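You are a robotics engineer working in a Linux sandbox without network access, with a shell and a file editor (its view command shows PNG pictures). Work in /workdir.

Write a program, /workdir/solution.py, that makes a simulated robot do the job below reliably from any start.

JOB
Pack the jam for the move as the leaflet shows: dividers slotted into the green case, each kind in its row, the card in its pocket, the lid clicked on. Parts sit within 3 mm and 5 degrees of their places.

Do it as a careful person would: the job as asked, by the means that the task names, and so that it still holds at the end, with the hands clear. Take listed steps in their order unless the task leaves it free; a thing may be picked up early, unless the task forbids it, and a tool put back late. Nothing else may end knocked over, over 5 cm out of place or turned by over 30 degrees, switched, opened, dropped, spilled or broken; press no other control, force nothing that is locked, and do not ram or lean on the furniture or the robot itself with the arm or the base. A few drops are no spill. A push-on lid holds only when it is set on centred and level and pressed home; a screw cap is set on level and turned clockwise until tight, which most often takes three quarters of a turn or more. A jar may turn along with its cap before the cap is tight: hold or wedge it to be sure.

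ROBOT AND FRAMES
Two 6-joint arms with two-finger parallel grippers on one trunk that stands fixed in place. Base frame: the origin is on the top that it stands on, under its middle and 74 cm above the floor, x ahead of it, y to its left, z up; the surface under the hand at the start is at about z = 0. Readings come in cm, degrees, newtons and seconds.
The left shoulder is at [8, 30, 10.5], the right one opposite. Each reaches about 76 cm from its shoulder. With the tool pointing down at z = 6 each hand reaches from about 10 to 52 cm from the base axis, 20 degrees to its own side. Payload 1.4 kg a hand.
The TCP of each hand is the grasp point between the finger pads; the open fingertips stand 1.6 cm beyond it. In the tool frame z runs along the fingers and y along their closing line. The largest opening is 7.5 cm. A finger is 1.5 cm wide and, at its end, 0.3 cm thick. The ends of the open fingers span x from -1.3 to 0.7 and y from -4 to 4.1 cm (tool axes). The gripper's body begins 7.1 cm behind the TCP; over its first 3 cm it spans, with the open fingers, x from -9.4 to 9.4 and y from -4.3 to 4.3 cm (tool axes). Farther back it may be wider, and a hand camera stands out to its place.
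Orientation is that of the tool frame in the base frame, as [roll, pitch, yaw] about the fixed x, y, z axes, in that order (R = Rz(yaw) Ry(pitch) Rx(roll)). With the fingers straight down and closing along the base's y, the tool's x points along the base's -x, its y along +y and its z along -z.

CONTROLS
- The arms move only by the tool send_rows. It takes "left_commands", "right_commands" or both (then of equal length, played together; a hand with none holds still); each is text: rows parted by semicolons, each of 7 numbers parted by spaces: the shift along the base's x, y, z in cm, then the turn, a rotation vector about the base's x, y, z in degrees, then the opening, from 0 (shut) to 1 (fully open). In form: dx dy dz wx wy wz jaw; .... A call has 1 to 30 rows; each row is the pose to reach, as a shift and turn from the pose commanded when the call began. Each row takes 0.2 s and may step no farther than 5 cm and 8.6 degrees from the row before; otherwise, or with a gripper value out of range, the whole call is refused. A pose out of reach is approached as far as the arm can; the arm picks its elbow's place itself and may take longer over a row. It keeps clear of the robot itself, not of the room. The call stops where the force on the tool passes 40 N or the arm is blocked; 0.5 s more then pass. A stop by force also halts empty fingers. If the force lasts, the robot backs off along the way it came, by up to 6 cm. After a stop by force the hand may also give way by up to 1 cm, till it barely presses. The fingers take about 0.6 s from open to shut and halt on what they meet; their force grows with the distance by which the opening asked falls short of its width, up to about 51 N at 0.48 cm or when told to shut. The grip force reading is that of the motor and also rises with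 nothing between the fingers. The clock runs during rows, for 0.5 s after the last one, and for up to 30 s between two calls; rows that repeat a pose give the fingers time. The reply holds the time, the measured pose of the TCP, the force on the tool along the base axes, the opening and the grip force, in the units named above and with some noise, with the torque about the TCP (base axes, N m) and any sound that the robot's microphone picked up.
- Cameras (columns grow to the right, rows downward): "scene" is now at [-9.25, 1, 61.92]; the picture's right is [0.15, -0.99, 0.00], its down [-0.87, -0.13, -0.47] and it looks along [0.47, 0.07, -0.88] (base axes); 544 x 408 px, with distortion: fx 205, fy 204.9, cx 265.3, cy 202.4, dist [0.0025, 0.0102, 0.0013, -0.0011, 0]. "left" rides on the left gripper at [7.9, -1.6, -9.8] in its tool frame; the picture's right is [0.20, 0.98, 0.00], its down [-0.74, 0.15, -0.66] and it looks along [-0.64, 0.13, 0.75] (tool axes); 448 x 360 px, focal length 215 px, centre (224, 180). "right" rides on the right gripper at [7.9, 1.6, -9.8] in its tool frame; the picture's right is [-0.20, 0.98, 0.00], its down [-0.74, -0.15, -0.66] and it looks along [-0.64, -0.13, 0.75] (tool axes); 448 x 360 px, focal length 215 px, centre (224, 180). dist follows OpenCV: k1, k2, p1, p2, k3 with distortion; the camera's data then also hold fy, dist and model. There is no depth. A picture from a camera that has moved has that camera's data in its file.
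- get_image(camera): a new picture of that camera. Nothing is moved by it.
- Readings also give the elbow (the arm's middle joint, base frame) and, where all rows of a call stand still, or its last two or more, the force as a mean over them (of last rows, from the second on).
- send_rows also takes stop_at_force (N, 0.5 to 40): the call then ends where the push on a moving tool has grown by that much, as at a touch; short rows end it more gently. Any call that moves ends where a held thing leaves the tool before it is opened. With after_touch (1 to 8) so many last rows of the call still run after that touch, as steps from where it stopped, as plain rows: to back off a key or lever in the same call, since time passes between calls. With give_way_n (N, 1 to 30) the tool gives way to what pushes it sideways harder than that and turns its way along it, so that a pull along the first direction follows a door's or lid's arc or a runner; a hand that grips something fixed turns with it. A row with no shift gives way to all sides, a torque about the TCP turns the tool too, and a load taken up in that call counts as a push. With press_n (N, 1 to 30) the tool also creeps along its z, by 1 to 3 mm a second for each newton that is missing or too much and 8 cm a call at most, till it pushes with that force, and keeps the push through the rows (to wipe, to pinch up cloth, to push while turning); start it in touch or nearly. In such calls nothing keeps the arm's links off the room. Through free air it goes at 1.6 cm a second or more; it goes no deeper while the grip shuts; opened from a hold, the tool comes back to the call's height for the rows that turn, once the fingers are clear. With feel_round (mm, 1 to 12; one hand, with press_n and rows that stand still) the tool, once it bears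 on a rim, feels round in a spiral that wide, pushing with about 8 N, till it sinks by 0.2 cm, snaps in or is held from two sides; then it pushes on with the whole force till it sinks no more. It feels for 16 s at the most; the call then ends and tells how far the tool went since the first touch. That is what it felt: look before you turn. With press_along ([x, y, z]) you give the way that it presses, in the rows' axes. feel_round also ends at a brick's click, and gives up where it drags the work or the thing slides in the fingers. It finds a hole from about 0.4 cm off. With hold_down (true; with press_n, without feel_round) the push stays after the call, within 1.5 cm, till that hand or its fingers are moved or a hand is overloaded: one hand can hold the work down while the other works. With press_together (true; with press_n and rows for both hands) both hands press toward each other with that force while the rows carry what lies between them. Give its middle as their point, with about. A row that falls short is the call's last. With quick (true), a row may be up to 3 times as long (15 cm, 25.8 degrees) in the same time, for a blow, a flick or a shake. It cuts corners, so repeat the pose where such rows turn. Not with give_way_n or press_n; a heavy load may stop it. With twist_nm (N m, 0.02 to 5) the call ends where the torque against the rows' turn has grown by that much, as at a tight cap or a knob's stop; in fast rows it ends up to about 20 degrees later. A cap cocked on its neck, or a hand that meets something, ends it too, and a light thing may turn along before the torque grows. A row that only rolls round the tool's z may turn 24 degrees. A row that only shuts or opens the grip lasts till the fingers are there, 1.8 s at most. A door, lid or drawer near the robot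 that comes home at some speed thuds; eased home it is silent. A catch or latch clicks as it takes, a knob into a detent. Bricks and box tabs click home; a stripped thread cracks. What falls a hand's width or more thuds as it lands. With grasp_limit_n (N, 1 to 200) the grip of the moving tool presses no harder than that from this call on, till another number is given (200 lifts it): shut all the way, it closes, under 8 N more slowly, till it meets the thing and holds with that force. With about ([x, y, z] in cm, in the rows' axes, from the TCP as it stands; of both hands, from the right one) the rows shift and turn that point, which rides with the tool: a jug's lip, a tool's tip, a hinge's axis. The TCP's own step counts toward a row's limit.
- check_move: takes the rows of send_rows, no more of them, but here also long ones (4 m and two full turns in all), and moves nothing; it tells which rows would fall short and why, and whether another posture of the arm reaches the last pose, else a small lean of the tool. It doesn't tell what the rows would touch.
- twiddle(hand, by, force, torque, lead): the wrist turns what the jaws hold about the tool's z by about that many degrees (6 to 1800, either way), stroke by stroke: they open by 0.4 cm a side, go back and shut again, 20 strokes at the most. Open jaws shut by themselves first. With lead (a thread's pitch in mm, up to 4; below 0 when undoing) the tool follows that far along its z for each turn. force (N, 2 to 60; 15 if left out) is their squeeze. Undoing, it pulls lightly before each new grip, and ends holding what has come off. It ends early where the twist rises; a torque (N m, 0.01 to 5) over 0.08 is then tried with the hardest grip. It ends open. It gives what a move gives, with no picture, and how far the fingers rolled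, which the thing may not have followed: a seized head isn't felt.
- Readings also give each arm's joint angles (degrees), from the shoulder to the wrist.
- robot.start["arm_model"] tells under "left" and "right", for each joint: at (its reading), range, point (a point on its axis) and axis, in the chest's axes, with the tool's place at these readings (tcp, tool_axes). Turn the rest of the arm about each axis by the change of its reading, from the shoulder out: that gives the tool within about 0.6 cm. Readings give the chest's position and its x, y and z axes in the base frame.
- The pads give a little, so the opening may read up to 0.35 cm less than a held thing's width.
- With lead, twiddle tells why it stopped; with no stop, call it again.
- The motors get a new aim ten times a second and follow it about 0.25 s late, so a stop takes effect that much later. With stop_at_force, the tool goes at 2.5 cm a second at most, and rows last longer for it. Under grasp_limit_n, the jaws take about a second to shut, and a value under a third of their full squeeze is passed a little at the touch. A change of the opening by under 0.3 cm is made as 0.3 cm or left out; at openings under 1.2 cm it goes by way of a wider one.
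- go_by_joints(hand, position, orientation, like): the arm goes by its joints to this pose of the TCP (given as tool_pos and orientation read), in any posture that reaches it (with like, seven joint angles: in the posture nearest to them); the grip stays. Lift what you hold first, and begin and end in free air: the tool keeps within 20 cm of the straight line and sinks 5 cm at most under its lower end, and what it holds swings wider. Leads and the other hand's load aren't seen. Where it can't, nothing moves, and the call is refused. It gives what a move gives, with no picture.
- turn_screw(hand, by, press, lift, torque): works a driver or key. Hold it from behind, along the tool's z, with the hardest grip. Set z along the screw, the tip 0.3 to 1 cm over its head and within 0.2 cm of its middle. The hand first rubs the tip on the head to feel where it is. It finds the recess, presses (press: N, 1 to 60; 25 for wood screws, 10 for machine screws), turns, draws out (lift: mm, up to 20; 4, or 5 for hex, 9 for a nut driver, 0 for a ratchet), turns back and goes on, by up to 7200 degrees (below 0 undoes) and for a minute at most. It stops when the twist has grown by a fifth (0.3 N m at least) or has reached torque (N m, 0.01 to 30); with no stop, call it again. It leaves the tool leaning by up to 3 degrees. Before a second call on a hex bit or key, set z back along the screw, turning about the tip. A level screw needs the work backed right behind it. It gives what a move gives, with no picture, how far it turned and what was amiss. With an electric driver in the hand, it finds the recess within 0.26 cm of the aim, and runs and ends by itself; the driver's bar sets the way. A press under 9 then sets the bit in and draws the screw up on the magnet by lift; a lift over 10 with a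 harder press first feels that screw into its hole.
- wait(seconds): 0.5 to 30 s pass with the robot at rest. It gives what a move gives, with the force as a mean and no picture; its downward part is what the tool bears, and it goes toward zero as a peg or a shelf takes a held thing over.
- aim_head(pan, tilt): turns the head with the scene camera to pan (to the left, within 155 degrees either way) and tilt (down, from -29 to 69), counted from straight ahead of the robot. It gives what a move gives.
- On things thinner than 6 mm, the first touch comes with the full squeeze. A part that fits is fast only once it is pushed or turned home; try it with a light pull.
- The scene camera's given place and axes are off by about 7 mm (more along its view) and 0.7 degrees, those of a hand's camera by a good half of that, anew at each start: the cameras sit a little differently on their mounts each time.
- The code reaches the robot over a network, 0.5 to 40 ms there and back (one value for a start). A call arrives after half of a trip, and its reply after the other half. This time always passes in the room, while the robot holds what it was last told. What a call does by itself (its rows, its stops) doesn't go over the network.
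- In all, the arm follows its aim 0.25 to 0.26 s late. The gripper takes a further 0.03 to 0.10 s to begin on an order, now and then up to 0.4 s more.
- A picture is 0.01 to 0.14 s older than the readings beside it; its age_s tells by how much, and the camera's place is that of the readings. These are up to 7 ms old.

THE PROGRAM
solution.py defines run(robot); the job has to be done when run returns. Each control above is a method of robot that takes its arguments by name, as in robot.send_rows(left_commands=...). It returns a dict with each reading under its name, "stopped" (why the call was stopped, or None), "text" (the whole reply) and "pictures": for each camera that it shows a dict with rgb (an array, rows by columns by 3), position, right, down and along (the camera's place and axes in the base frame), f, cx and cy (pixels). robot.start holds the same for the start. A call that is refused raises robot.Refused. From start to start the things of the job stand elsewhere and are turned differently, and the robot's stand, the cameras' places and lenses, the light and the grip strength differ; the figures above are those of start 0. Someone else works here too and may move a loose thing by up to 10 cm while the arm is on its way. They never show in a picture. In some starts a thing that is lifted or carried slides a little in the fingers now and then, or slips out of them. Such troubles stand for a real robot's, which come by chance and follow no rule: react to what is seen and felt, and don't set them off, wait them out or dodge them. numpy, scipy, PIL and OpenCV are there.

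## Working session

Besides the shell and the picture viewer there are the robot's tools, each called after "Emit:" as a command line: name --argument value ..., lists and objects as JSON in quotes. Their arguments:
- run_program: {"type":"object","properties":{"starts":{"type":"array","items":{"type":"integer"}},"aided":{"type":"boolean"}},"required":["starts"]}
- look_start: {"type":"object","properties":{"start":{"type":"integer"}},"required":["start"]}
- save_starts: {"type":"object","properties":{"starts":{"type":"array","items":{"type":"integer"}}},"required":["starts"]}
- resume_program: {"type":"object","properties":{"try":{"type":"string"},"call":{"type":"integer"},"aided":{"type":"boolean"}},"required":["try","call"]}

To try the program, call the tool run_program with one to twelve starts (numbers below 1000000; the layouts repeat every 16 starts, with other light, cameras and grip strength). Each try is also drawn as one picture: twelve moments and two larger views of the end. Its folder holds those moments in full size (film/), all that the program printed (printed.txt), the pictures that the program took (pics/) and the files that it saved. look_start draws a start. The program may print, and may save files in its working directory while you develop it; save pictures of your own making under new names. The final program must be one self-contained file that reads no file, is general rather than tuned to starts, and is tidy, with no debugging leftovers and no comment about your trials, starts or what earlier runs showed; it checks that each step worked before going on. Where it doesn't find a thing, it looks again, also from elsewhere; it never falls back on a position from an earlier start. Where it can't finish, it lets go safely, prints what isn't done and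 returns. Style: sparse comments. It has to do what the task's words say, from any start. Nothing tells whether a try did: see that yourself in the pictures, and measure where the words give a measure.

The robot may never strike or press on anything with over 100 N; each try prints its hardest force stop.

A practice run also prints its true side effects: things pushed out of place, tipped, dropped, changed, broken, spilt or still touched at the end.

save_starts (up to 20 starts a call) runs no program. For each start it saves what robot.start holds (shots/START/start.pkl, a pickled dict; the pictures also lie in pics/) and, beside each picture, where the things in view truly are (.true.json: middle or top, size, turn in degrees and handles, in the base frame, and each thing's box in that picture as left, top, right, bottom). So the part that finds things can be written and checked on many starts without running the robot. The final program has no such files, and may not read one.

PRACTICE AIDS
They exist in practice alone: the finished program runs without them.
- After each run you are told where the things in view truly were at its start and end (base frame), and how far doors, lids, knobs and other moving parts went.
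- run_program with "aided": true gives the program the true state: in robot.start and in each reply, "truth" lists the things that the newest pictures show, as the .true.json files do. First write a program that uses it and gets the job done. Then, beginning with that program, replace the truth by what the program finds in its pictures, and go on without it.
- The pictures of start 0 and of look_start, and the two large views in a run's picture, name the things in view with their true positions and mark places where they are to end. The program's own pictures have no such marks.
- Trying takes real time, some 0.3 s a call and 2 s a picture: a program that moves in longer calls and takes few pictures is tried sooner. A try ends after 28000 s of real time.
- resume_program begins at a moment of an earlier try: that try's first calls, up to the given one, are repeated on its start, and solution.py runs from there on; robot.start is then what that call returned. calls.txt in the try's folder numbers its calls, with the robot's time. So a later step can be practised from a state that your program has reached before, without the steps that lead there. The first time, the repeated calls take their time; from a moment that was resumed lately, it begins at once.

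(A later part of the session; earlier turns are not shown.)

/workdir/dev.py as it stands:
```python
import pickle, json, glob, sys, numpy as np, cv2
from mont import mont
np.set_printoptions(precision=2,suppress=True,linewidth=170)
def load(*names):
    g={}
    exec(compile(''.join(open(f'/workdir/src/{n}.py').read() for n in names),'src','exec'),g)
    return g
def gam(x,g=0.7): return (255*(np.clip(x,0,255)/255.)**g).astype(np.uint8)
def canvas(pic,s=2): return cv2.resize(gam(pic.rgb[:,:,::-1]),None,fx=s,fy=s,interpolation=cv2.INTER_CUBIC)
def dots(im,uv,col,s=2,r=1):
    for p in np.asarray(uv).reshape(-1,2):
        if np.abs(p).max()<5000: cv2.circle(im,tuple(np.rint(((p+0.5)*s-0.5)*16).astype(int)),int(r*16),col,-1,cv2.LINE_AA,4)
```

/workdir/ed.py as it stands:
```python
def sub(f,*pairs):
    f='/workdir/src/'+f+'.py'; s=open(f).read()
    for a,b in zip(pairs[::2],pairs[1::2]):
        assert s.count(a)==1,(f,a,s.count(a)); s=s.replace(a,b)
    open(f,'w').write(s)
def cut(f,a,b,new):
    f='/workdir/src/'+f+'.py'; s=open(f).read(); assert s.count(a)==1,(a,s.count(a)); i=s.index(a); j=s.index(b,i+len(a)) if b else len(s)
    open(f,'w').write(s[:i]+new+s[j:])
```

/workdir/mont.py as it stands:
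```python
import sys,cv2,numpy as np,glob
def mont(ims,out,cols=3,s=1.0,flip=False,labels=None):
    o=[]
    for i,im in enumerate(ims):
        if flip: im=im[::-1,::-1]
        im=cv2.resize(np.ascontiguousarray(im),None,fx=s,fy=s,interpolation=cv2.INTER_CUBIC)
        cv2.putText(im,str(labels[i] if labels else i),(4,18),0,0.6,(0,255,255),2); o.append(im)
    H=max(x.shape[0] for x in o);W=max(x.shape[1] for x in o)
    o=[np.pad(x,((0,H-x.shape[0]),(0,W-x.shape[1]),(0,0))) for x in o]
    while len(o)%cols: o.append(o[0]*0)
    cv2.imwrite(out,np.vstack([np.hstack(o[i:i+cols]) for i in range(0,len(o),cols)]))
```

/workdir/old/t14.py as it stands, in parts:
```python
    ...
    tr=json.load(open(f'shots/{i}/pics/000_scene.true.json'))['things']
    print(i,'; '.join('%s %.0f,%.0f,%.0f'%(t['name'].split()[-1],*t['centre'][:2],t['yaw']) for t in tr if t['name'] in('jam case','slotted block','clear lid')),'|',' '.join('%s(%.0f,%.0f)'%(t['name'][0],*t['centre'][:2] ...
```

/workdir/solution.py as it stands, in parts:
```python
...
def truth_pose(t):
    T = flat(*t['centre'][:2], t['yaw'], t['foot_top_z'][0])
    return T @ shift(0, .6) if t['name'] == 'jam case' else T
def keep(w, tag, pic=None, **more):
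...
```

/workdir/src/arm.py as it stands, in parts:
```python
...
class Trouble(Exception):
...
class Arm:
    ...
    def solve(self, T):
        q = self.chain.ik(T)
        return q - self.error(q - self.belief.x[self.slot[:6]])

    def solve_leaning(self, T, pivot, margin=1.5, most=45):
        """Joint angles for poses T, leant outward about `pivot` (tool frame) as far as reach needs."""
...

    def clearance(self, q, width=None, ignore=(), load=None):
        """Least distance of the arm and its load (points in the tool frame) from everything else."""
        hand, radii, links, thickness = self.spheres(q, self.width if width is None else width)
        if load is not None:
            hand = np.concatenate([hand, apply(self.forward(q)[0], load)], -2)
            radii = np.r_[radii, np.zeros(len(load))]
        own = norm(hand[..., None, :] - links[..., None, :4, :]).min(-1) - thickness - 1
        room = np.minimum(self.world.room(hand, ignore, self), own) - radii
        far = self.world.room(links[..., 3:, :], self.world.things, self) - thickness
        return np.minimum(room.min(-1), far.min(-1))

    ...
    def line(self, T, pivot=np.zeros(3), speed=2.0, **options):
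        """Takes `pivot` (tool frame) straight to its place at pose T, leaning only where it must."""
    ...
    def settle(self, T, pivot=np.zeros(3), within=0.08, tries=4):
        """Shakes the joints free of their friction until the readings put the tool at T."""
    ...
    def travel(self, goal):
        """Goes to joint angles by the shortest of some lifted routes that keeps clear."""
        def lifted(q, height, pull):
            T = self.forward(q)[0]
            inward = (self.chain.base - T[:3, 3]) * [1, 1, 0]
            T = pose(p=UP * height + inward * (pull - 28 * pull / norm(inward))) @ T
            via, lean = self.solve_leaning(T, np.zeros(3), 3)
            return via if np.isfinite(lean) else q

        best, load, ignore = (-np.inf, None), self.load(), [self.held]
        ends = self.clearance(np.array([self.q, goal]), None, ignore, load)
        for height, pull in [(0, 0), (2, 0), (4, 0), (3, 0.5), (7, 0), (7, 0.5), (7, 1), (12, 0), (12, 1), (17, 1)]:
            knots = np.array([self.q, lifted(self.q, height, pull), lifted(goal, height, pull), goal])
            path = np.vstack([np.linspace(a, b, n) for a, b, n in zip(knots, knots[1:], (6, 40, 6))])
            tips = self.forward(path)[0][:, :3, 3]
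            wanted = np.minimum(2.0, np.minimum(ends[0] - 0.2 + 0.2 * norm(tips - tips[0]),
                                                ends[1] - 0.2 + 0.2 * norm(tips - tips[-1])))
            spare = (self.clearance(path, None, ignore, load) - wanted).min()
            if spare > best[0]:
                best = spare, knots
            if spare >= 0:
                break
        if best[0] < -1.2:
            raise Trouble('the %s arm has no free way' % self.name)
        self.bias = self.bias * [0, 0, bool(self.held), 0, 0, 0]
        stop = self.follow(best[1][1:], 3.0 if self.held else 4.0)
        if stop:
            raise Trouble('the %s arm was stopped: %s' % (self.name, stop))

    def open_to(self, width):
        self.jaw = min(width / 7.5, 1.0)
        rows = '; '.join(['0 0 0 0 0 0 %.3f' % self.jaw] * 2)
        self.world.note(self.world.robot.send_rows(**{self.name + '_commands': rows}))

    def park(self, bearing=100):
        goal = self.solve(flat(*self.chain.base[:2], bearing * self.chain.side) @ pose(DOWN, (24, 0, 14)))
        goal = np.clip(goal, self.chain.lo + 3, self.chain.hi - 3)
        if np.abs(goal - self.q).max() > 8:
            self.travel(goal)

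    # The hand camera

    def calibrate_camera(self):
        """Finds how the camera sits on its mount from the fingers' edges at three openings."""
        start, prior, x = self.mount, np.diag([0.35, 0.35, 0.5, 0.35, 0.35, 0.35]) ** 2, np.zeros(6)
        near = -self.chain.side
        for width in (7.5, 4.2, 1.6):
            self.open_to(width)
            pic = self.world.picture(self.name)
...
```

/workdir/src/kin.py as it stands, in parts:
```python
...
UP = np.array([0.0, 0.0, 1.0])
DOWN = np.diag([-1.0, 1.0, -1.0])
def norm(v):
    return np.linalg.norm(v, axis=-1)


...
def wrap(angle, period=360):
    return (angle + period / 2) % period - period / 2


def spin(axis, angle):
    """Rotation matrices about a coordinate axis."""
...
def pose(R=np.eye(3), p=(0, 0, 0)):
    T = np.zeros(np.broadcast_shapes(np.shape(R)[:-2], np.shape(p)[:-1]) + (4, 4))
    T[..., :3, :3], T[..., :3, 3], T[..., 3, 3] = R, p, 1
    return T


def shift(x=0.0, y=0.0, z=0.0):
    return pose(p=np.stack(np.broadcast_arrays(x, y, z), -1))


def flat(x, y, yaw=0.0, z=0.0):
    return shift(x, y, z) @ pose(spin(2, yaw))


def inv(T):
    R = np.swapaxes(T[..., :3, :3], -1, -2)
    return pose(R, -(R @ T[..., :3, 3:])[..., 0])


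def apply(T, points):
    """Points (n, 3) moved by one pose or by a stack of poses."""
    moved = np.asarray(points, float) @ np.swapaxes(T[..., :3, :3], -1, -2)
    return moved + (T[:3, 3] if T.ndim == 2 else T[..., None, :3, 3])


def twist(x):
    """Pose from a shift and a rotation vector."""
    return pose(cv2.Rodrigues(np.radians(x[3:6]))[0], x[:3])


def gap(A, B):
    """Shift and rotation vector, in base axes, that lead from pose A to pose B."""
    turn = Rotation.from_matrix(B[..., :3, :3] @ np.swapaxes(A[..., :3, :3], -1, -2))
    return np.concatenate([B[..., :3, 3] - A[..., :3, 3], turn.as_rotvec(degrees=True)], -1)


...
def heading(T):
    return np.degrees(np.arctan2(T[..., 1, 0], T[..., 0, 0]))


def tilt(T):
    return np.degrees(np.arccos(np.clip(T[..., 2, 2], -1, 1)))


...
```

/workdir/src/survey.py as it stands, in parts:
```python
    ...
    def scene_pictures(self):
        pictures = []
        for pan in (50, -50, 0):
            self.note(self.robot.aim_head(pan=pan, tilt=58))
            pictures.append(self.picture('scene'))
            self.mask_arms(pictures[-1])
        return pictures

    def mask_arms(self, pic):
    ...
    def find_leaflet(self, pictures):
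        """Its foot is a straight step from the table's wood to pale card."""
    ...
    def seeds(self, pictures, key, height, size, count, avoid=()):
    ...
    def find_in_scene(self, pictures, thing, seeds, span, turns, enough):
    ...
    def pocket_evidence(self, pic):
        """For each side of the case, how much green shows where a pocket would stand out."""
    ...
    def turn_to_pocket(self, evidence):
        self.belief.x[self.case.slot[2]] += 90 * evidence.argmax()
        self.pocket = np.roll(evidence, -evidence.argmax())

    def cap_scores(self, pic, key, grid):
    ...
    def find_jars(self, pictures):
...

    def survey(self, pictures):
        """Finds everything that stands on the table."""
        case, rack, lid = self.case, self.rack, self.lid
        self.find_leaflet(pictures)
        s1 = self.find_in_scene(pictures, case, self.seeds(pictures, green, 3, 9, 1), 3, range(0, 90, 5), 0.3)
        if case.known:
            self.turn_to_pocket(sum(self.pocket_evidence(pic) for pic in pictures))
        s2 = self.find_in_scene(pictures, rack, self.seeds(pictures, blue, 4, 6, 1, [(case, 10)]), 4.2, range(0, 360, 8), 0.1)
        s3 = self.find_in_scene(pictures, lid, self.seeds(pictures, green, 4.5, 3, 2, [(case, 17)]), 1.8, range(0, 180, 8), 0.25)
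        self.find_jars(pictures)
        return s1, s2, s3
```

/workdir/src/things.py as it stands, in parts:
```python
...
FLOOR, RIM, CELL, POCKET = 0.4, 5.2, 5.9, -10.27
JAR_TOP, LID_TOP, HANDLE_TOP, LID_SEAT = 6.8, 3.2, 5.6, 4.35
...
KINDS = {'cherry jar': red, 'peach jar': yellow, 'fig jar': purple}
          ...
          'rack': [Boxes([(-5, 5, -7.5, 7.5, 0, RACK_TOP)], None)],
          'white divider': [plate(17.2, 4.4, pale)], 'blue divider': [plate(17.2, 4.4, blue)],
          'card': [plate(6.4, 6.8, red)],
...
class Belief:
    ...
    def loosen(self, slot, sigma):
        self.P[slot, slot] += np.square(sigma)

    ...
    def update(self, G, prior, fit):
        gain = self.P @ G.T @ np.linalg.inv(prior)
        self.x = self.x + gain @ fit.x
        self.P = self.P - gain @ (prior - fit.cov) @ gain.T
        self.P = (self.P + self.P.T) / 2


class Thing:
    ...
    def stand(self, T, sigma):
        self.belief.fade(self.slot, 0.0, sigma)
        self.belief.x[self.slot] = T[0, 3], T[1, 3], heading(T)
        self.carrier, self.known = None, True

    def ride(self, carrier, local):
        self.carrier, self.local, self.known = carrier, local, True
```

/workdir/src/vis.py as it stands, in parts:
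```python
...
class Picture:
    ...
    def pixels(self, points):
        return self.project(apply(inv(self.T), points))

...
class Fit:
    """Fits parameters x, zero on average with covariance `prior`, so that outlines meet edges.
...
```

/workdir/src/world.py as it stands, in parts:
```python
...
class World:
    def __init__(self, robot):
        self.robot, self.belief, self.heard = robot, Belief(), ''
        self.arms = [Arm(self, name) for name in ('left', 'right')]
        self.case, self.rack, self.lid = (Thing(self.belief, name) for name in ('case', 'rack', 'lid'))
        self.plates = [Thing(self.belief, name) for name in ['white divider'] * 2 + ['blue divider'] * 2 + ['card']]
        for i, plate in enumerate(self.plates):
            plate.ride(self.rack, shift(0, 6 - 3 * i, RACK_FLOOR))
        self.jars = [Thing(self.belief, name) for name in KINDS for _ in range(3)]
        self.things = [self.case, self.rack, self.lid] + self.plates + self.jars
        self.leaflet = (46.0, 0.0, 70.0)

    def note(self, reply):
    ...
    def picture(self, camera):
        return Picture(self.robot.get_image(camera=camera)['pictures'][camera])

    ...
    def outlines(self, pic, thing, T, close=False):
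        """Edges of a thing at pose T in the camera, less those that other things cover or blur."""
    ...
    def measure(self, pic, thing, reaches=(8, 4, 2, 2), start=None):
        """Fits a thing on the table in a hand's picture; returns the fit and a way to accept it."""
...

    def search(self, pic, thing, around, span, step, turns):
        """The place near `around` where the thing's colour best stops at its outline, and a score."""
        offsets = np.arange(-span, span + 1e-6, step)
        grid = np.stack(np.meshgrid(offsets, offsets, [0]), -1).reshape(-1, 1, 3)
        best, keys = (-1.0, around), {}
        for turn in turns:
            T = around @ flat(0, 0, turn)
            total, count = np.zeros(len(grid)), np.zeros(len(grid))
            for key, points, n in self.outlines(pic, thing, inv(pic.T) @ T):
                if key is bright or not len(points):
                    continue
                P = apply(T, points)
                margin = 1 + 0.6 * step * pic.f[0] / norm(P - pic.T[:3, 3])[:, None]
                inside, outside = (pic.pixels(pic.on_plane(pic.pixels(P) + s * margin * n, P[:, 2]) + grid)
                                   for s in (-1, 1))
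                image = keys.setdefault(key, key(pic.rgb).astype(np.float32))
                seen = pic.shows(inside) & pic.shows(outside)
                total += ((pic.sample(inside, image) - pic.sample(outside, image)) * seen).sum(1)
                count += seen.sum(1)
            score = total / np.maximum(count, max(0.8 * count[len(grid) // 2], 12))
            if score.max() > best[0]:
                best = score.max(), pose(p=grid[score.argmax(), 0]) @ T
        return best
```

```bash
cd /workdir; python - <<'E'
from ed import *
sub('arm',
"def clearance(self, q, width=None, ignore=(), load=None):",
"def clearance(self, q, width=None, ignore=(), load=None, floor=0.0):",
"room = np.minimum(self.world.room(hand, ignore, self), own) - radii",
"room = np.minimum(np.minimum(self.world.room(hand, ignore, self), own), hand[..., 2] - floor) - radii",
"ends = self.clearance(np.array([self.q, goal]), None, ignore, load)",
"ends = self.clearance(np.array([self.q, goal]), None, ignore, load, JAR_TOP)",
"spare = (self.clearance(path, None, ignore, load) - wanted).min()",
"spare = (self.clearance(path, None, ignore, load, JAR_TOP) - wanted).min()",
)
sub('world',
"        self.leaflet = (46.0, 0.0, 70.0)\n",
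"        self.leaflet, self.head, self.pocket = (46.0, 0.0, 70.0), np.eye(4), np.zeros(4)\n",
"    def search(self",
'''    def refit(self, pic, thing, pivot, sigma, reaches=(8, 4, 2, 2)):
        """Fits a thing on its carrier, free to shift and to turn about `pivot` in its own axes."""
        start = inv(pic.T) @ thing.T

        def change(y):
            return pose(p=pivot) @ twist(y) @ pose(p=-pivot)

        fit = Fit(pic, lambda y, close: self.outlines(pic, thing, start @ change(y), close),
                  lambda y: start @ change(y), np.diag(np.square(sigma)), reaches)
        return fit, thing.local @ change(fit.x)

    def search(self''')
sub('survey',
"            self.mask_arms(pictures[-1])\n",
"            pictures[-1].T = pictures[-1].T @ self.head\n            self.mask_arms(pictures[-1])\n",
"        self.belief.x[self.case.slot[2]] += 90 * evidence.argmax()\n        self.pocket = np.roll(evidence, -evidence.argmax())\n",
"""        self.pocket = self.pocket + evidence
        self.belief.x[self.case.slot[2]] += 90 * self.pocket.argmax()
        self.pocket = np.roll(self.pocket, -self.pocket.argmax())

    def calibrate_head(self, pictures):
        \"\"\"How the scene camera sits on the head, from the case as the hands have measured it.\"\"\"
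        x, prior = np.zeros(6), np.diag([0.7, 0.7, 1.2, 0.7, 0.7, 0.7]) ** 2
        for pic in pictures:
            def place(y):
                return inv(pic.T @ twist(x + y)) @ self.case.T

            fit = Fit(pic, lambda y, _: self.outlines(pic, self.case, place(y)), place, prior, (10, 6, 3, 2))
            if fit.share > 0.5:
                x, prior = x + fit.x, fit.cov + np.diag([0.1] * 3 + [0.15] * 3) ** 2
        return twist(x)
""")
E
cat > src/job.py <<'E'


# ---------------------------------------------------------------- handling

PAD = np.array([-0.05, 0, 0.85])


class Grips:
    """The ways to hold one kind of thing from above; the fingers close along its y."""

    def __init__(self, height, width, opening, offset=0.0, best_lean=0.0, step=180):
        self.point, self.width, self.opening = np.array([-offset, 0, height]), width, opening
        self.release = max(width + 0.7, 1.4)
        leans = np.arange(-15, 36, 5)
        self.tool = pose(spin(1, -leans) @ DOWN, self.point) @ pose(p=-PAD)
        self.cost = ((leans - best_lean) / 20) ** 2
        self.turns = flat(0, 0, np.arange(0, 360, step))


GRIPS = {'white divider': Grips(3.3, 0.3, 2.0, 1.3, -5), 'blue divider': Grips(3.3, 0.3, 2.0, 1.3, -5),
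         'card': Grips(6.0, 0.3, 2.0), 'lid': Grips(4.5, 1.5, 4.0),
         **dict.fromkeys(KINDS, Grips(6.3, 4.5, 6.2, 0, 5, 15))}


class Site:
    """A place for a thing: it goes in from the height `clear` and meets its seat's mouth at `entry`."""

    def __init__(self, carrier, local, entry, clear):
        self.carrier, self.local, self.entry, self.clear = carrier, local, entry, clear

    @property
    def T(self):
        return self.carrier.T @ self.local if self.carrier else self.local


class Lost(Trouble):
    pass


class Packer(World):
    VIEWS = [(0, 14, 0, 0), (-3, 13, 5, 60), (-2, 12, 0, 100), (-6, 16, 25, 0),
             (4, 13, -15, 0), (-3, 13, 5, -60), (-2, 12, 0, -100)]

    # Getting to know the arms

    def view(self, arm, thing, back, height, lean, turn):
        """Joint angles from which the hand's camera sees a thing, as near to the wish as they can be."""
        away = thing.xy - arm.chain.base[:2]
        bearing = np.degrees(np.arctan2(away[1], away[0]))
        for pull in range(0, 30, 3):
            T = flat(*thing.xy, bearing) @ flat(-pull, 0, turn * max(1 - pull / 25, 0.2))
            q, more = arm.solve_leaning(T @ pose(spin(1, -lean) @ DOWN, (-back, 0, height)), np.zeros(3), 5)
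            if more < 25 and arm.clearance(q) > 3.5:
                return q
        raise Trouble('the %s hand cannot get a view of the %s' % (arm.name, thing.name))

    def calibrate(self, arm):
        """Learns the arm's errors from views of the case."""
        seen = 0
        for wish in self.VIEWS:
            arm.travel(self.view(arm, self.case, *wish))
            pic = arm.look()
            if arm.calibrated:
                fit, accept = self.measure(pic, self.case, (12, 6, 3, 2, 2))
            else:
                start = self.search(pic, self.case, self.case.T, 6, 0.5, range(-12, 13, 3))[1]
                fit, accept = self.measure(pic, self.case, (20, 12, 6, 3, 2, 2), start)
            if fit.share > 0.5 and fit.count > 35:
                accept()
                self.turn_to_pocket(self.pocket_evidence(pic))
                arm.calibrated, seen = True, seen + 1
        arm.park()
        return seen

    # Planning

    def rate(self, arm, thing, T, upright, clear, width):
        """Cost of each turn and grip for a thing at T that must rise upright, then to `clear`."""
        grips = GRIPS[thing.name]
        tool = T[..., None, None, :, :] @ grips.turns[:, None] @ grips.tool
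        q = arm.solve(tool)
        margin = np.minimum(arm.chain.margin(q), arm.chain.margin(arm.solve(shift(z=upright) @ tool)))
        cost, ok = np.full(margin.shape, np.inf), margin > 2
        if ok.any():
            lean = arm.solve_leaning(shift(z=clear) @ tool[ok], PAD, 3)[1]
            room = self.working_room(arm, thing, q[ok], width)
            cost[ok] = (4 / margin[ok] + (lean / 15) ** 2 + np.where(room > 0, 0.3 / (room + 0.1), np.inf)
                        + (q[ok][:, 5] / 90) ** 2 * 0.5 + (q[ok][:, 4] / 30) ** 2)
        return cost

    def working_room(self, arm, thing, q, width):
        others = [a for a in self.arms if a is not arm]
        poses = [a.q for a in others]
        for a in others:
            a.q = a.parking()
        room = arm.clearance(q, width, [thing, self.case])
        for a, before in zip(others, poses):
            a.q = before
        return room

    def rate_pick(self, arm, thing, T=None):
        upright = 1.8 if thing.carrier is self.rack else 0.6
        return self.rate(arm, thing, thing.T if T is None else T, upright, 6, GRIPS[thing.name].opening)

    def rate_put(self, arm, thing, site):
        z = site.T[..., 2, 3].max()
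        return self.rate(arm, thing, site.T, site.entry + 0.6 - z, site.clear + 1 - z, GRIPS[thing.name].release)

    def plan(self, things, sites):
        """The cheapest (cost, arm, thing, site, turn, grip) that takes a thing straight to a site."""
        plans = []
        for arm in self.arms:
            puts = [self.rate_put(arm, things[0], site).min(0) for site in sites]
            for thing in things:
                picks = self.rate_pick(arm, thing) + GRIPS[thing.name].cost
                for site, put in zip(sites, puts):
                    cost = picks + put
                    plans.append((cost.min(), arm, thing, site) + np.unravel_index(cost.argmin(), cost.shape))
        return min(plans, key=lambda plan: plan[0])

    def relay(self, things, sites):
        """A free spot on the table from which a thing can be taken on to a site, with its plan."""
        grips, plans = GRIPS[things[0].name], []
        x, y = np.meshgrid(np.arange(12, 42, 3), np.arange(-36, 37, 3))
        yaws = [0] if things[0].name in KINDS else range(0, 180, 30)
        spots = np.concatenate([flat(x.ravel(), y.ravel(), yaw) for yaw in yaws])
        for thing in things:
            room = self.room(apply(spots, thing.skin) * [1, 1, 0] + UP * 2.1, [thing]).min(-1)
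            free = spots[(room > 2) & (self.room(spots[:, :3, 3] + UP * 2.1, [thing]) > 2)]
            if not len(free):
                continue
            there = [self.rate_pick(arm, thing, free).min(1) + grips.cost for arm in self.arms]
            onward = np.min([(cost + self.rate_put(arm, thing, site).min(0)).min(1)
                             for arm, cost in zip(self.arms, there) for site in sites], 0)
            for arm, put in zip(self.arms, there):
                cost = self.rate_pick(arm, thing) + (put + onward[:, None])[:, None]
                spot, turn, grip = np.unravel_index(cost.argmin(), cost.shape)
                plans.append((cost.min(), arm, thing, Site(None, free[spot], 0, JAR_TOP), turn, grip))
        return min(plans, key=lambda plan: plan[0], default=(np.inf,))

    # Looking

    def sight(self, pic, thing, span=0.0):
        """Corrects the place of a thing on the table, and the arm's errors, from a hand's picture."""
        start = None
        if span:
            turns = [0] if thing.name in KINDS else range(-6, 7, 3)
            start = self.search(pic, thing, thing.T, span, 0.3, turns)[1]
        fit, accept = self.measure(pic, thing, start=start)
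        good = fit.share > 0.45 and fit.count > 15
        if good:
            accept()
        return good

    def follow_up(self, arm, thing, span=0.0):
        """Looks at a thing that may have been shifted a little; returns the picture."""
        pic = arm.look()
        self.belief.loosen(thing.slot, (0.03, 0.03, 0.1))
        if not self.sight(pic, thing, span):
            self.belief.loosen(thing.slot, (1, 1, 3))
            if not self.sight(pic, thing, 2.4):
                raise Lost('the %s is not where it was' % thing.name)
        return pic

    def check_load(self, arm, pic):
        thing = arm.held
        fit, local = self.refit(pic, thing, GRIPS[thing.name].point, (0.15, 0.03, 0.1, 0.15, 0.4, 0.15))
        if fit.share < 0.3:
            raise Trouble('the %s is not seen in the hand' % thing.name)
        return local

    # Taking and setting down

    def make_way(self, arm):
        for other in self.arms:
            if other is not arm:
                other.park()

    def hover(self, arm, T, pivot):
        q, lean = arm.solve_leaning(T, pivot, 3)
        if np.isinf(lean):
            raise Trouble('the %s arm cannot reach' % arm.name)
        arm.travel(q)

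    def rise(self, arm, height, pivot=PAD):
        """Straight up until `pivot` is at a height."""
        T = arm.T
        arm.line(shift(z=max(height - apply(T, pivot)[2], 0)) @ T, pivot)

    def approach(self, arm, thing, turn, grip):
        grips, base = GRIPS[thing.name], thing.carrier or thing
        self.make_way(arm)
        arm.open_to(grips.opening)
        tool = thing.T @ grips.turns[turn] @ grips.tool[grip]
        self.hover(arm, shift(z=max(4.0, 10.3 - tool[2, 3])) @ tool, PAD)
        pic = self.follow_up(arm, base, 1.5)
        for jar in self.jars:
            if jar is not thing and jar.known and not jar.carrier and norm(jar.xy - thing.xy) < 13:
                self.sight(pic, jar, 1.2)

    def take(self, arm, thing, turn, grip):
        grips, base = GRIPS[thing.name], thing.carrier or thing

        def tool(z=0.0):
            return shift(z=z) @ thing.T @ grips.turns[turn] @ grips.tool[grip]

        arm.line(tool(2.3), PAD)
        self.follow_up(arm, base)
        arm.settle(tool(2.3), PAD, 0.2, 2)
        arm.line(tool(), PAD, 1.0)
        self.follow_up(arm, base)
        if arm.settle(tool(), PAD, 0.12, 2) > 0.6:
            raise Trouble('the fingers do not get down to the %s' % thing.name)
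        local = inv(arm.T) @ thing.T @ grips.turns[turn]
        arm.open_to(0)
        # The pads centre the thing and square it up.
        point = apply(local, grips.point) * [1, 0, 1]
        pitch = np.degrees(np.arctan2(local[0, 2], local[2, 2]))
        thing.ride(arm, pose(spin(1, pitch), point) @ pose(p=-grips.point))
        arm.held = thing
        if abs(arm.width - grips.width) > 0.6:
            raise Trouble('the fingers missed the %s' % thing.name)
        foot = thing.local[:3, 3]
        self.rise(arm, 3.0, foot)
        thing.local = self.check_load(arm, arm.look())
        self.rise(arm, 8.0, foot)

    def put(self, arm, site):
        thing = arm.held
        grips = GRIPS[thing.name]
        grip = np.abs(grips.tool[:, 2, 2] - thing.local[2, 2]
                      ).__add__(np.abs(grips.tool[:, 0, 2] - thing.local[2, 0])).argmin()
        cost = self.rate_put(arm, thing, site)[:, grip]
        if np.isinf(cost.min()):
            raise Trouble('the %s cannot be set down as it is held' % thing.name)
        turn, foot = grips.turns[cost.argmin()], thing.local[:3, 3]
        seat = site.T[2, 3]

        def tool(z):
            return shift(z=z - seat) @ site.T @ turn @ inv(thing.local)

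        def look():
            pic = self.follow_up(arm, site.carrier) if site.carrier else arm.look()
            self.check_load(arm, pic)

        self.make_way(arm)
        self.hover(arm, tool(max(site.clear + 1, 8)), foot)
        look()
        if site.carrier:
            arm.settle(tool(site.clear + 0.6), foot, 0.2, 2)
            arm.line(tool(site.entry + 0.6), foot, 1.0)
            look()
            arm.settle(tool(site.entry + 0.6), foot, 0.06)
            look()
            arm.settle(tool(site.entry + 0.6), foot, 0.06)
            z = max(site.entry - 1.2, seat)
            arm.line(tool(z), foot, 0.5)
            look()
            if thing.T[2, 3] > z + 0.5 and thing is not self.lid:
                raise Trouble('the %s does not go in' % thing.name)
        arm.line(tool(seat + 0.4), foot, 1.0)
        look()
        arm.settle(tool(seat + 0.3), foot, 0.08, 2)
        arm.line(tool(seat - 0.3), foot, 0.5)
        look()
        if thing is self.lid and site.carrier:
            self.press_lid(arm)
        arm.open_to(grips.release)
        arm.held = None
        if site.carrier:
            thing.ride(site.carrier, site.local)
        else:
            thing.stand(site.T, (0.3, 0.3, 1))
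        arm.bias[:] = 0
        self.rise(arm, max(10.0, apply(thing.T, grips.point)[2] + 3))

    def press_lid(self, arm):
        pass

    def bring(self, things, sites):
        """Brings one of the things to one of the sites; returns both."""
        while True:
            plan = self.plan(things, sites)
            if plan[0] > 9 and not things[0].carrier:
                other = self.relay(things, sites)
                plan = other if other[0] < plan[0] else plan
            if np.isinf(plan[0]):
                raise Trouble('no arm can bring the %s' % things[0].name)
            _, arm, thing, site, turn, grip = plan
            self.approach(arm, thing, turn, grip)
            self.take(arm, thing, turn, grip)
            self.put(arm, site)
            if site in sites:
                return thing, site

    def steps(self):
        case = self.case
        yield self.plates[:1], [Site(case, flat(0, CELL / 2, 0, FLOOR), RIM, RIM)]
        yield self.plates[1:2], [Site(case, flat(0, -CELL / 2, 0, FLOOR), RIM, RIM)]
        yield self.plates[2:3], [Site(case, flat(CELL / 2, 0, 90, FLOOR), RIM, RIM)]
        yield self.plates[3:4], [Site(case, flat(-CELL / 2, 0, 90, FLOOR), RIM, RIM)]
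        yield self.plates[4:], [Site(case, flat(0, POCKET, 0, FLOOR), 2.9, RIM)]
        for name, row in zip(KINDS, (CELL, 0, -CELL)):
            yield ([jar for jar in self.jars if jar.name == name],
                   [Site(case, flat(x, row, 0, FLOOR), RIM, FLOOR + JAR_TOP) for x in (-CELL, 0, CELL)])
        yield [self.lid], [Site(case, flat(0, 0, 0, LID_SEAT), RIM, FLOOR + JAR_TOP)]

    def prepare(self):
        for arm in self.arms:
            arm.calibrate_camera()
        before = self.scene_pictures()
        self.find_leaflet(before)
        self.find_case(before)
        for arm in self.arms:
            arm.park()
        for arm in self.arms:
            self.calibrate(arm)
        pictures = self.scene_pictures()
        self.head = self.calibrate_head(pictures)
        for pic in before + pictures:
            pic.T = pic.T @ self.head
        self.survey(before + pictures)

    def pack(self):
        self.prepare()
        for things, sites in self.steps():
            while sites:
                thing, site = self.bring(things, sites)
                things.remove(thing)
                sites.remove(site)
        for arm in self.arms:
            arm.park()


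def run(robot):
    Packer(robot).pack()
E
python - <<'E'
from ed import *
cut('arm',"    def park(self","    # The hand camera",'''    def parking(self, bearing=100):
        goal = self.solve(flat(*self.chain.base[:2], bearing * self.chain.side) @ pose(DOWN, (24, 0, 14)))
        return np.clip(goal, self.chain.lo + 3, self.chain.hi - 3)

    def park(self, bearing=100):
        if np.abs(self.parking(bearing) - self.q).max() > 8:
            self.travel(self.parking(bearing))

''')
cut('survey',"    def survey(self",None,'''    def find_case(self, pictures):
        self.find_in_scene(pictures, self.case, self.seeds(pictures, green, 3, 9, 1), 3, range(0, 90, 5), 0.3)
        self.pocket = np.zeros(4)
        if self.case.known:
            self.turn_to_pocket(sum(self.pocket_evidence(pic) for pic in pictures))

    def survey(self, pictures):
        """Finds everything else that stands on the table."""
        case, rack, lid = self.case, self.rack, self.lid
        self.find_leaflet(pictures)
        s2 = self.find_in_scene(pictures, rack, self.seeds(pictures, blue, 4, 6, 1, [(case, 10)]), 4.2, range(0, 360, 8), 0.1)
        s3 = self.find_in_scene(pictures, lid, self.seeds(pictures, green, 4.5, 3, 2, [(case, 17)]), 1.8, range(0, 180, 8), 0.25)
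        self.find_jars(pictures)
        return s2, s3
''')
E
cat > src/dbg.py <<'E'


import pickle, time, traceback, functools
np.set_printoptions(precision=2, suppress=True, linewidth=190)
LOG, TRUTH, T0 = [], {}, time.time()
TN = {'case': 'jam case', 'rack': 'slotted block', 'lid': 'clear lid', 'card': 'fragile card'}
def truth_pose(t):
    T = flat(*t['centre'][:2], t['yaw'], t['foot_top_z'][0])
    return T @ shift(0, .6) if t['name'] == 'jam case' else T
def tr_of(th, tr=None):
    n = TN.get(th.name, th.name.replace(' jar', ' jam jar'))
    c = [t for t in (TRUTH.get('now') if tr is None else tr) or [] if t['name'] == n]
    mid = apply(th.T, UP * th.bulk[-1][2] / 2)
    return min(c, key=lambda t: norm(mid - t['centre'])) if c else None
def rel(w, th):
    """true - believed middle of a thing, relative to the case, in the case's axes; yaw error; true tilt"""
    t, c = tr_of(th), tr_of(w.case) or TRUTH.get('case')
    if not t or not c: return ''
    TRUTH['case'] = c
    C = truth_pose(c); mid = apply(th.T, UP * th.bulk[-1][2] / 2)
    e = apply(inv(C), t['centre']) - apply(inv(w.case.T), mid)
    y = wrap(t['yaw'] - c['yaw'] - heading(th.T) + heading(w.case.T), 180) if 'jar' not in th.name else 0
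    return ' | true %s err %s yaw %.1f tilt %.1f/%.1f' % (apply(inv(C), t['centre']), e, y, t['tilt'], tilt(th.T))
class Spy:
    def __init__(s, r): s.r, s.start, s.n, s.clock = r, r.start, 0, 0
    def __getattr__(s, k):
        def call(**a):
            s.n += 1; rep = getattr(s.r, k)(**a); s.clock = rep.get('clock', s.clock)
            if k == 'get_image': TRUTH['now'] = rep.get('truth')
            for l in rep.get('text', '').split('\n'):
                if 'sound' in l or 'heard' in l or 'click' in l: print('   HEARD', s.n, l)
            if rep.get('stopped'): print('   STOP', s.n, rep['stopped'])
            return rep
        return call
def state(w):
    return dict(things=[(t.known, t.T, t.carrier.name if t.carrier else None, t.local) for t in w.things], leaflet=w.leaflet,
                arms=[(a.q, a.width, a.mount, a.slack) for a in w.arms], x=w.belief.x.copy())
def hook(cls, name, after=None, before=None):
    f = getattr(cls, name)
    def g(*a, **k):
        if before: before(*a, **k)
        r = f(*a, **k)
        if after: after(r, *a, **k)
        return r
    setattr(cls, name, g)
def keep(w, pic, tag):
    pic.n = w.robot.n
    LOG.append(dict(tag=tag, n=w.robot.n, pic={k: (v.astype(np.uint8) if k == 'rgb' else v.copy() if hasattr(v, 'copy') else v) for k, v in vars(pic).items() if k != 'arm'}, truth=TRUTH.get('now'), state=state(w)))
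def debug_run(robot, body):
    hook(Arm, 'look', lambda r, a: keep(a.world, r, a.name))
    hook(World, 'mask_arms', lambda r, w, p: keep(w, p, 'scene'))
    hook(World, 'measure', lambda r, w, p, t, *a, **k: print('  %d see %s %s %s %.2f/%d' % (p.n, t.name, r[0].x[:6], r[0].x[6:], r[0].share, r[0].count)))
    hook(World, 'refit', lambda r, w, p, t, *a, **k: print('  %d refit %s %s %.2f/%d z %.2f%s' % (p.n, t.name, r[0].x, r[0].share, r[0].count, t.T[2, 3], rel(w, t))))
    hook(Arm, 'settle', lambda r, a, *x, **k: print('  settle %.2f' % r))
    hook(Packer, 'plan', lambda r, w, *a: print('PLAN %.1f %s %s %s t=%.0f/%.0f' % (r[0], r[1].name, r[2].name, r[4:], w.robot.clock, time.time() - T0)))
    hook(Packer, 'relay', lambda r, w, *a: print('RELAY', r[0], r[3].T[:2, 3] if len(r) > 1 else ''))
    hook(Packer, 'put', None, lambda w, a, s: print(' PUT', w.robot.n, 'width', a.width))
    w = Packer(Spy(robot))
    try: body(w)
    except Exception: print(traceback.format_exc()[-900:])
    finally:
        for l in LOG:
            l['pic']['rgb'] = cv2.imencode('.png', l['pic']['rgb'])[1]; l['pic']['hidden'] = cv2.imencode('.png', l['pic']['hidden'])[1]
        for i in range(0, len(LOG), 60): pickle.dump(LOG[i:i + 60], open('log%02d.pkl' % (i // 60), 'wb'))
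        print('END t=%.0f/%.0f' % (w.robot.clock, time.time() - T0))
E
cat > src/ex5.py <<'E'
def body(w):
    w.prepare()
    print('pocket', w.pocket, 'head', gap(np.eye(4), w.head), 'leaflet', np.array(w.leaflet))
    tr = [t for l in LOG if l['tag'] == 'scene' for t in l['truth']]
    for th in w.things:
        t = tr_of(th, tr)
        if t and th is not w.rack: print(th.name, th.known, truth_pose(t)[:2, 3] - th.xy, '%.0f' % wrap(t['yaw'] - heading(th.T), 360 if th is w.case else 180), round(getattr(th, 'score', 0), 2))
def run(robot): debug_run(robot, body)
E
cat > build.sh <<'E'
#!/bin/bash
cd /workdir/src; cat kin.py vis.py things.py arm.py world.py survey.py job.py $(for n in "$@"; do echo $n.py; done) > ../solution.py; python -m py_compile ../solution.py
E
chmod +x build.sh; ./build.sh dbg ex5
```

```text
(no output)
```

Emit:
run_program --starts '[0,9]' --aided true

```text
start 0: the program ran to its end; ended at 85 s after 60 calls; force stops 0; side effects: none; picture: runs/011_start0/film.png
truly, at the start (base frame, cm): jam case middle [27.1, 15.1, 2.6], turned -90.0 degrees; white divider middle [36.7, -4.5, 3.0], turned 155.0 degrees; blue divider middle [34.2, -9.9, 3.0], turned 155.0 degrees; white divider middle [35.4, -7.2, 3.0], turned 155.0 degrees; blue divider middle [32.9, -12.7, 3.0], turned 155.0 degrees; fragile card middle [31.6, -15.4, 4.2], turned 155.0 degrees; cherry jam jar middle [24.1, 32.4, 3.4], turned -98.0 degrees; cherry jam jar middle [43.3, 37.4, 3.4], turned 53.0 degrees; peach jam jar middle [34.2, 34.0, 3.4], turned -115.0 degrees; peach jam jar middle [14.2, 47.1, 3.4], turned -55.0 degrees; peach jam jar middle [34.7, 46.8, 3.4], turned -75.0 degrees; fig jam jar middle [0.3, 18.0, 3.4], turned -115.0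 degrees; fig jam jar middle [25.7, 54.9, 3.4], turned 25.0 degrees; fig jam jar middle [10.9, 9.5, 3.4], turned -38.0 degrees; clear lid middle [27.7, -33.6, 2.8], turned -169.0 degrees; slotted block middle [34.2, -9.9, 1.1], turned -115.0 degrees
truly, at the end (base frame, cm): jam case middle [27.1, 15.1, 2.6], turned -90.0 degrees; white divider middle [36.7, -4.5, 3.0], turned 155.0 degrees; blue divider middle [34.2, -9.9, 3.0], turned 155.0 degrees; white divider middle [35.4, -7.2, 3.0], turned 155.0 degrees; blue divider middle [32.9, -12.7, 3.0], turned 155.0 degrees; fragile card middle [31.6, -15.4, 4.2], turned 155.0 degrees; cherry jam jar middle [24.1, 32.4, 3.4], turned -98.0 degrees; cherry jam jar middle [23.8, 41.5, 3.4], turned 169.0 degrees; cherry jam jar middle [43.3, 37.4, 3.4], turned 53.0 degrees; peach jam jar middle [34.2, 34.0, 3.4], turned -115.0 degrees; peach jam jar middle [14.2, 47.1, 3.4], turned -55.0 degrees; peach jam jar middle [34.7, 46.8, 3.4], turned -75.0 degrees; fig jam jar middle [0.3, 18.0, 3.4], turned -115.0 degrees; fig jam jar middle [25.7, 54.9, 3.4], turned 25.0 degrees; fig jam jar middle [10.9, 9.5, 3.4], turned -38.0 degrees; clear lid middle [27.7, -33.6, 2.8], turned -169.0 degrees
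  23 see case [-0.58 -0.58 -0.17  0.03 -1.76  0.86] [ 0.31  0.1  -0.93] 0.95/163
  25 see case [ 0.    0.05  0.06  0.01  0.02 -0.42] [ 0.07 -0.   -0.36] 0.76/127
  27 see case [ 0.2  -0.1   0.02 -0.06  0.    0.5 ] [ 0.03 -0.16  0.41] 0.88/148
  29 see case [ 0.11  0.11 -0.05  0.01 -0.3  -0.19] [-0.01  0.1  -0.19] 0.88/107
  31 see case [-0.   -0.02 -0.04 -0.06 -0.27  0.02] [ 0.01 -0.   -0.02] 0.86/165
  33 see case [-0.   -0.04  0.03  0.31  0.07  0.  ] [ 0.03 -0.02 -0.  ] 0.92/152
  35 see case [-0.02  0.01 -0.01  0.13 -0.1   0.08] [-0.    0.01 -0.02] 0.86/153
  40 see case [ 0.36 -0.7  -0.15 -1.29  0.77 -0.31] [0.13 0.19 0.49] 0.87/125
  42 see case [ 0.04  0.12 -0.09 -0.19  0.05  0.19] [0.06 0.07 0.21] 0.84/120
  44 see case [ 0.03 -0.22 -0.12 -0.32 -0.01 -0.64] [-0.07 -0.08 -0.23] 0.91/158
  46 see case [ 0.03  0.01  0.04  0.16 -0.18  0.08] [ 0.   -0.02 -0.01] 0.80/72
  48 see case [-0.02  0.01  0.   -0.14 -0.08 -0.29] [-0.02 -0.   -0.04] 0.91/116
  50 see case [ 0.02  0.03  0.17  0.25 -0.07  0.02] [-0.02  0.02 -0.02] 0.79/127
  52 see case [ 0.08  0.03  0.14  0.09 -0.11 -0.37] [ 0.01 -0.02  0.02] 0.82/150
pocket [ 47.71 -60.42 -10.33 -15.2 ] head [-0.27 -0.57  0.89  0.03  0.25  0.71] leaflet [47.5 10.  24. ]
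case True [-0.15  0.29] 1 0
lid True [0.1 0.1] 1 0
white divider True [ 36.4 -13.7] -25 0
white divider True [ 36.4 -10.7] -25 0
blue divider True [ 33.9 -13.2] -25 0
blue divider True [ 33.9 -10.2] -25 0
card True [32.6 -9.9] -25 0
cherry jar True [-0.7 -0. ] 82 1.0
cherry jar True [-0.6 -0.1] -11 1.0
cherry jar True [-0.3  0.2] 53 0.99
peach jar True [-0.6 -0. ] 65 0.99
peach jar True [-0.6 -0.5] -55 0.99
peach jar True [-0.9 -0. ] -75 0.97
fig jar True [-0.5 -0.4] 65 1.0
fig jar True [ 0.1 -0.1] -38 1.0
fig jar True [-0.3  0.5] 25 1.0
END t=86/83

start 9: the program ran to its end; ended at 83 s after 59 calls; force stops 0; side effects: none; picture: runs/011_start9/film.png
truly, at the start (base frame, cm): jam case middle [36.2, 22.2, 2.6], turned -179.0 degrees; white divider middle [32.3, 6.7, 3.0], turned 179.0 degrees; blue divider middle [32.2, 0.7, 3.0], turned 179.0 degrees; white divider middle [32.3, 3.7, 3.0], turned 179.0 degrees; blue divider middle [32.2, -2.3, 3.0], turned 179.0 degrees; fragile card middle [32.1, -5.3, 4.2], turned 179.0 degrees; cherry jam jar middle [6.7, 51.1, 3.4], turned -83.0 degrees; cherry jam jar middle [21.9, 49.2, 3.4], turned -166.0 degrees; cherry jam jar middle [29.2, 38.7, 3.4], turned 117.0 degrees; peach jam jar middle [19.8, 61.2, 3.4], turned 120.0 degrees; peach jam jar middle [21.6, 24.6, 3.4], turned -96.0 degrees; peach jam jar middle [52.2, 51.1, 3.4], turned 56.0 degrees; fig jam jar middle [41.7, 39.2, 3.4], turned -94.0 degrees; fig jam jar middle [34.6, 47.5, 3.4], turned 158.0 degrees; fig jam jar middle [33.0, 57.9, 3.4], turned -118.0 degrees; clear lid middle [44.7, -22.8, 2.8], turned -47.0 degrees
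truly, at the end (base frame, cm): jam case middle [36.2, 22.2, 2.6], turned -179.0 degrees; white divider middle [32.3, 6.7, 3.0], turned 179.0 degrees; blue divider middle [32.2, 0.7, 3.0], turned 179.0 degrees; white divider middle [32.3, 3.7, 3.0], turned 179.0 degrees; blue divider middle [32.2, -2.3, 3.0], turned 179.0 degrees; fragile card middle [32.1, -5.3, 4.2], turned 179.0 degrees; cherry jam jar middle [6.7, 51.1, 3.4], turned -83.0 degrees; cherry jam jar middle [21.9, 49.2, 3.4], turned -166.0 degrees; cherry jam jar middle [29.2, 38.7, 3.4], turned 117.0 degrees; peach jam jar middle [21.6, 24.6, 3.4], turned -96.0 degrees; peach jam jar middle [52.2, 51.1, 3.4], turned 56.0 degrees; fig jam jar middle [41.7, 39.2, 3.4], turned -94.0 degrees; fig jam jar middle [34.6, 47.5, 3.4], turned 158.0 degrees; fig jam jar middle [33.0, 57.9, 3.4], turned -118.0 degrees; clear lid middle [44.7, -22.8, 2.8], turned -47.0 degrees
  22 see case [0.85 0.78 0.3  0.4  1.04 0.3 ] [-0.73 -0.01  0.66] 0.85/155
  24 see case [-0.35 -0.19 -0.11 -0.08 -0.14  0.71] [-0.48 -0.02  0.79] 0.78/137
  26 see case [-0.26  0.05 -0.1  -0.08 -0.12  0.24] [-0.28  0.05  0.3 ] 0.75/133
  28 see case [ 0.03 -0.04  0.01 -0.05 -0.01  0.09] [0.04 0.   0.12] 0.86/113
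  30 see case [-0.04 -0.03 -0.05  0.23 -0.03  0.15] [-0.08 -0.04  0.19] 0.83/164
  32 see case [-0.16  0.07  0.08  0.4  -0.1   0.17] [-0.08  0.01  0.22] 0.92/164
  34 see case [ 0.01 -0.01  0.02  0.36 -0.17  0.02] [ 0.    0.01 -0.03] 0.94/163
  39 see case [-0.29  0.72 -0.46  0.78 -0.08 -0.16] [0.04 0.11 0.22] 0.94/97
  41 see case [-0.08 -0.1   0.16 -0.56 -0.06 -0.46] [-0.   -0.12 -0.13] 0.93/148
  43 see case [-0.03 -0.1   0.03 -0.06 -0.01 -0.24] [-0.01 -0.05 -0.09] 0.92/130
  45 see case [-0.09  0.06  0.03  0.46 -0.04 -0.22] [-0.03 -0.07 -0.19] 0.88/78
  47 see case [ 0.01  0.12 -0.07 -0.22 -0.11 -0.32] [-0.05  0.02 -0.16] 0.94/64
  49 see case [-0.02 -0.05  0.11  0.28  0.06  0.17] [-0.   -0.01 -0.01] 0.89/100
  51 see case [-0.   -0.04  0.09  0.   -0.02  0.01] [-0.01 -0.05 -0.07] 0.92/119
pocket [ -0.71 -57.92 -66.75  -7.7 ] head [ 0.02  0.09  0.74 -0.44 -0.45 -0.48] leaflet [50.5 22.  24. ]
case True [ 0.29 -0.54] -1 0
lid True [-0.3 -0.8] -1 0
white divider True [-0.1 -0.6] -1 0
white divider True [-0.1 -0.6] -1 0
blue divider True [-0.2 -0.6] -1 0
blue divider True [-0.2 -0.6] -1 0
card True [-0.3 -0.6] -1 0
cherry jar True [ 0.7 -0.5] -83 1.0
cherry jar True [-0.  -0.9] -63 0.97
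cherry jar True [-0.1 -0.4] 14 0.95
peach jar True [ 0.2 -0.9] 56 0.99
peach jar True [ 0.6 -0.8] -60 0.99
peach jar True [-0.  -0.2] 84 0.97
fig jar True [ 1.  -0.5] 62 1.0
fig jar True [ 0.6 -0.5] -22 1.0
fig jar True [ 0.5 -0.4] 86 1.0
END t=83/80
```

```bash
cd /workdir; cat >> dev.py <<'E'
def logs(run):
    L=[l for f in sorted(glob.glob(f'/workdir/runs/{run}/log??.pkl')) for l in pickle.load(open(f,'rb'))]
    return L
def mkpic(g,l):
    p=g['Picture'].__new__(g['Picture']); p.__dict__.update(l['pic']); p.rgb=cv2.imdecode(p.rgb,1).astype(np.float32); p.hidden=cv2.imdecode(p.hidden,0); return p
def mkworld(g,l=None,start=0):
    class Rb: pass
    Rb.start=pickle.load(open(f'/workdir/shots/{start}/start.pkl','rb')); w=g['Packer'](Rb())
    if l:
        s=l['state']; w.belief.x=s['x'].copy(); w.leaflet=s['leaflet']; by={'case':w.case,'rack':w.rack,'left':w.arms[0],'right':w.arms[1],None:None}
        for a,(q,wd,m,sl) in zip(w.arms,s['arms']): a.q,a.width,a.mount,a.slack=q,wd,m,sl
        for t,(k,T,c,loc) in zip(w.things,s['things']):
            t.known,t.carrier,t.local=k,by[c],loc
            if c in('left','right'): by[c].held=t
    return w
E
python - <<'E'
from dev import *
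g=load('kin','vis','things','arm','world','survey','job'); globals().update(g)
ims=[]
for r in('011_start0','011_start9'):
    L=[l for l in logs(r) if l['tag']=='scene']
    t=[t for l in L for t in l['truth'] if t['name']=='blue divider'][0]
    for l in L[2:]:
        p=mkpic(g,l); u,v=p.pixels(np.array([t['centre']]))[0].astype(int)
        im=np.pad(gam(p.rgb[:,:,::-1]*(1-.3*p.hidden[...,None]),.9),((60,60),(60,60),(0,0)))[v:v+120,u:u+120]; ims.append(im)
mont(ims,'v/a.png',4,3)
E
```

```text
(no output)
```

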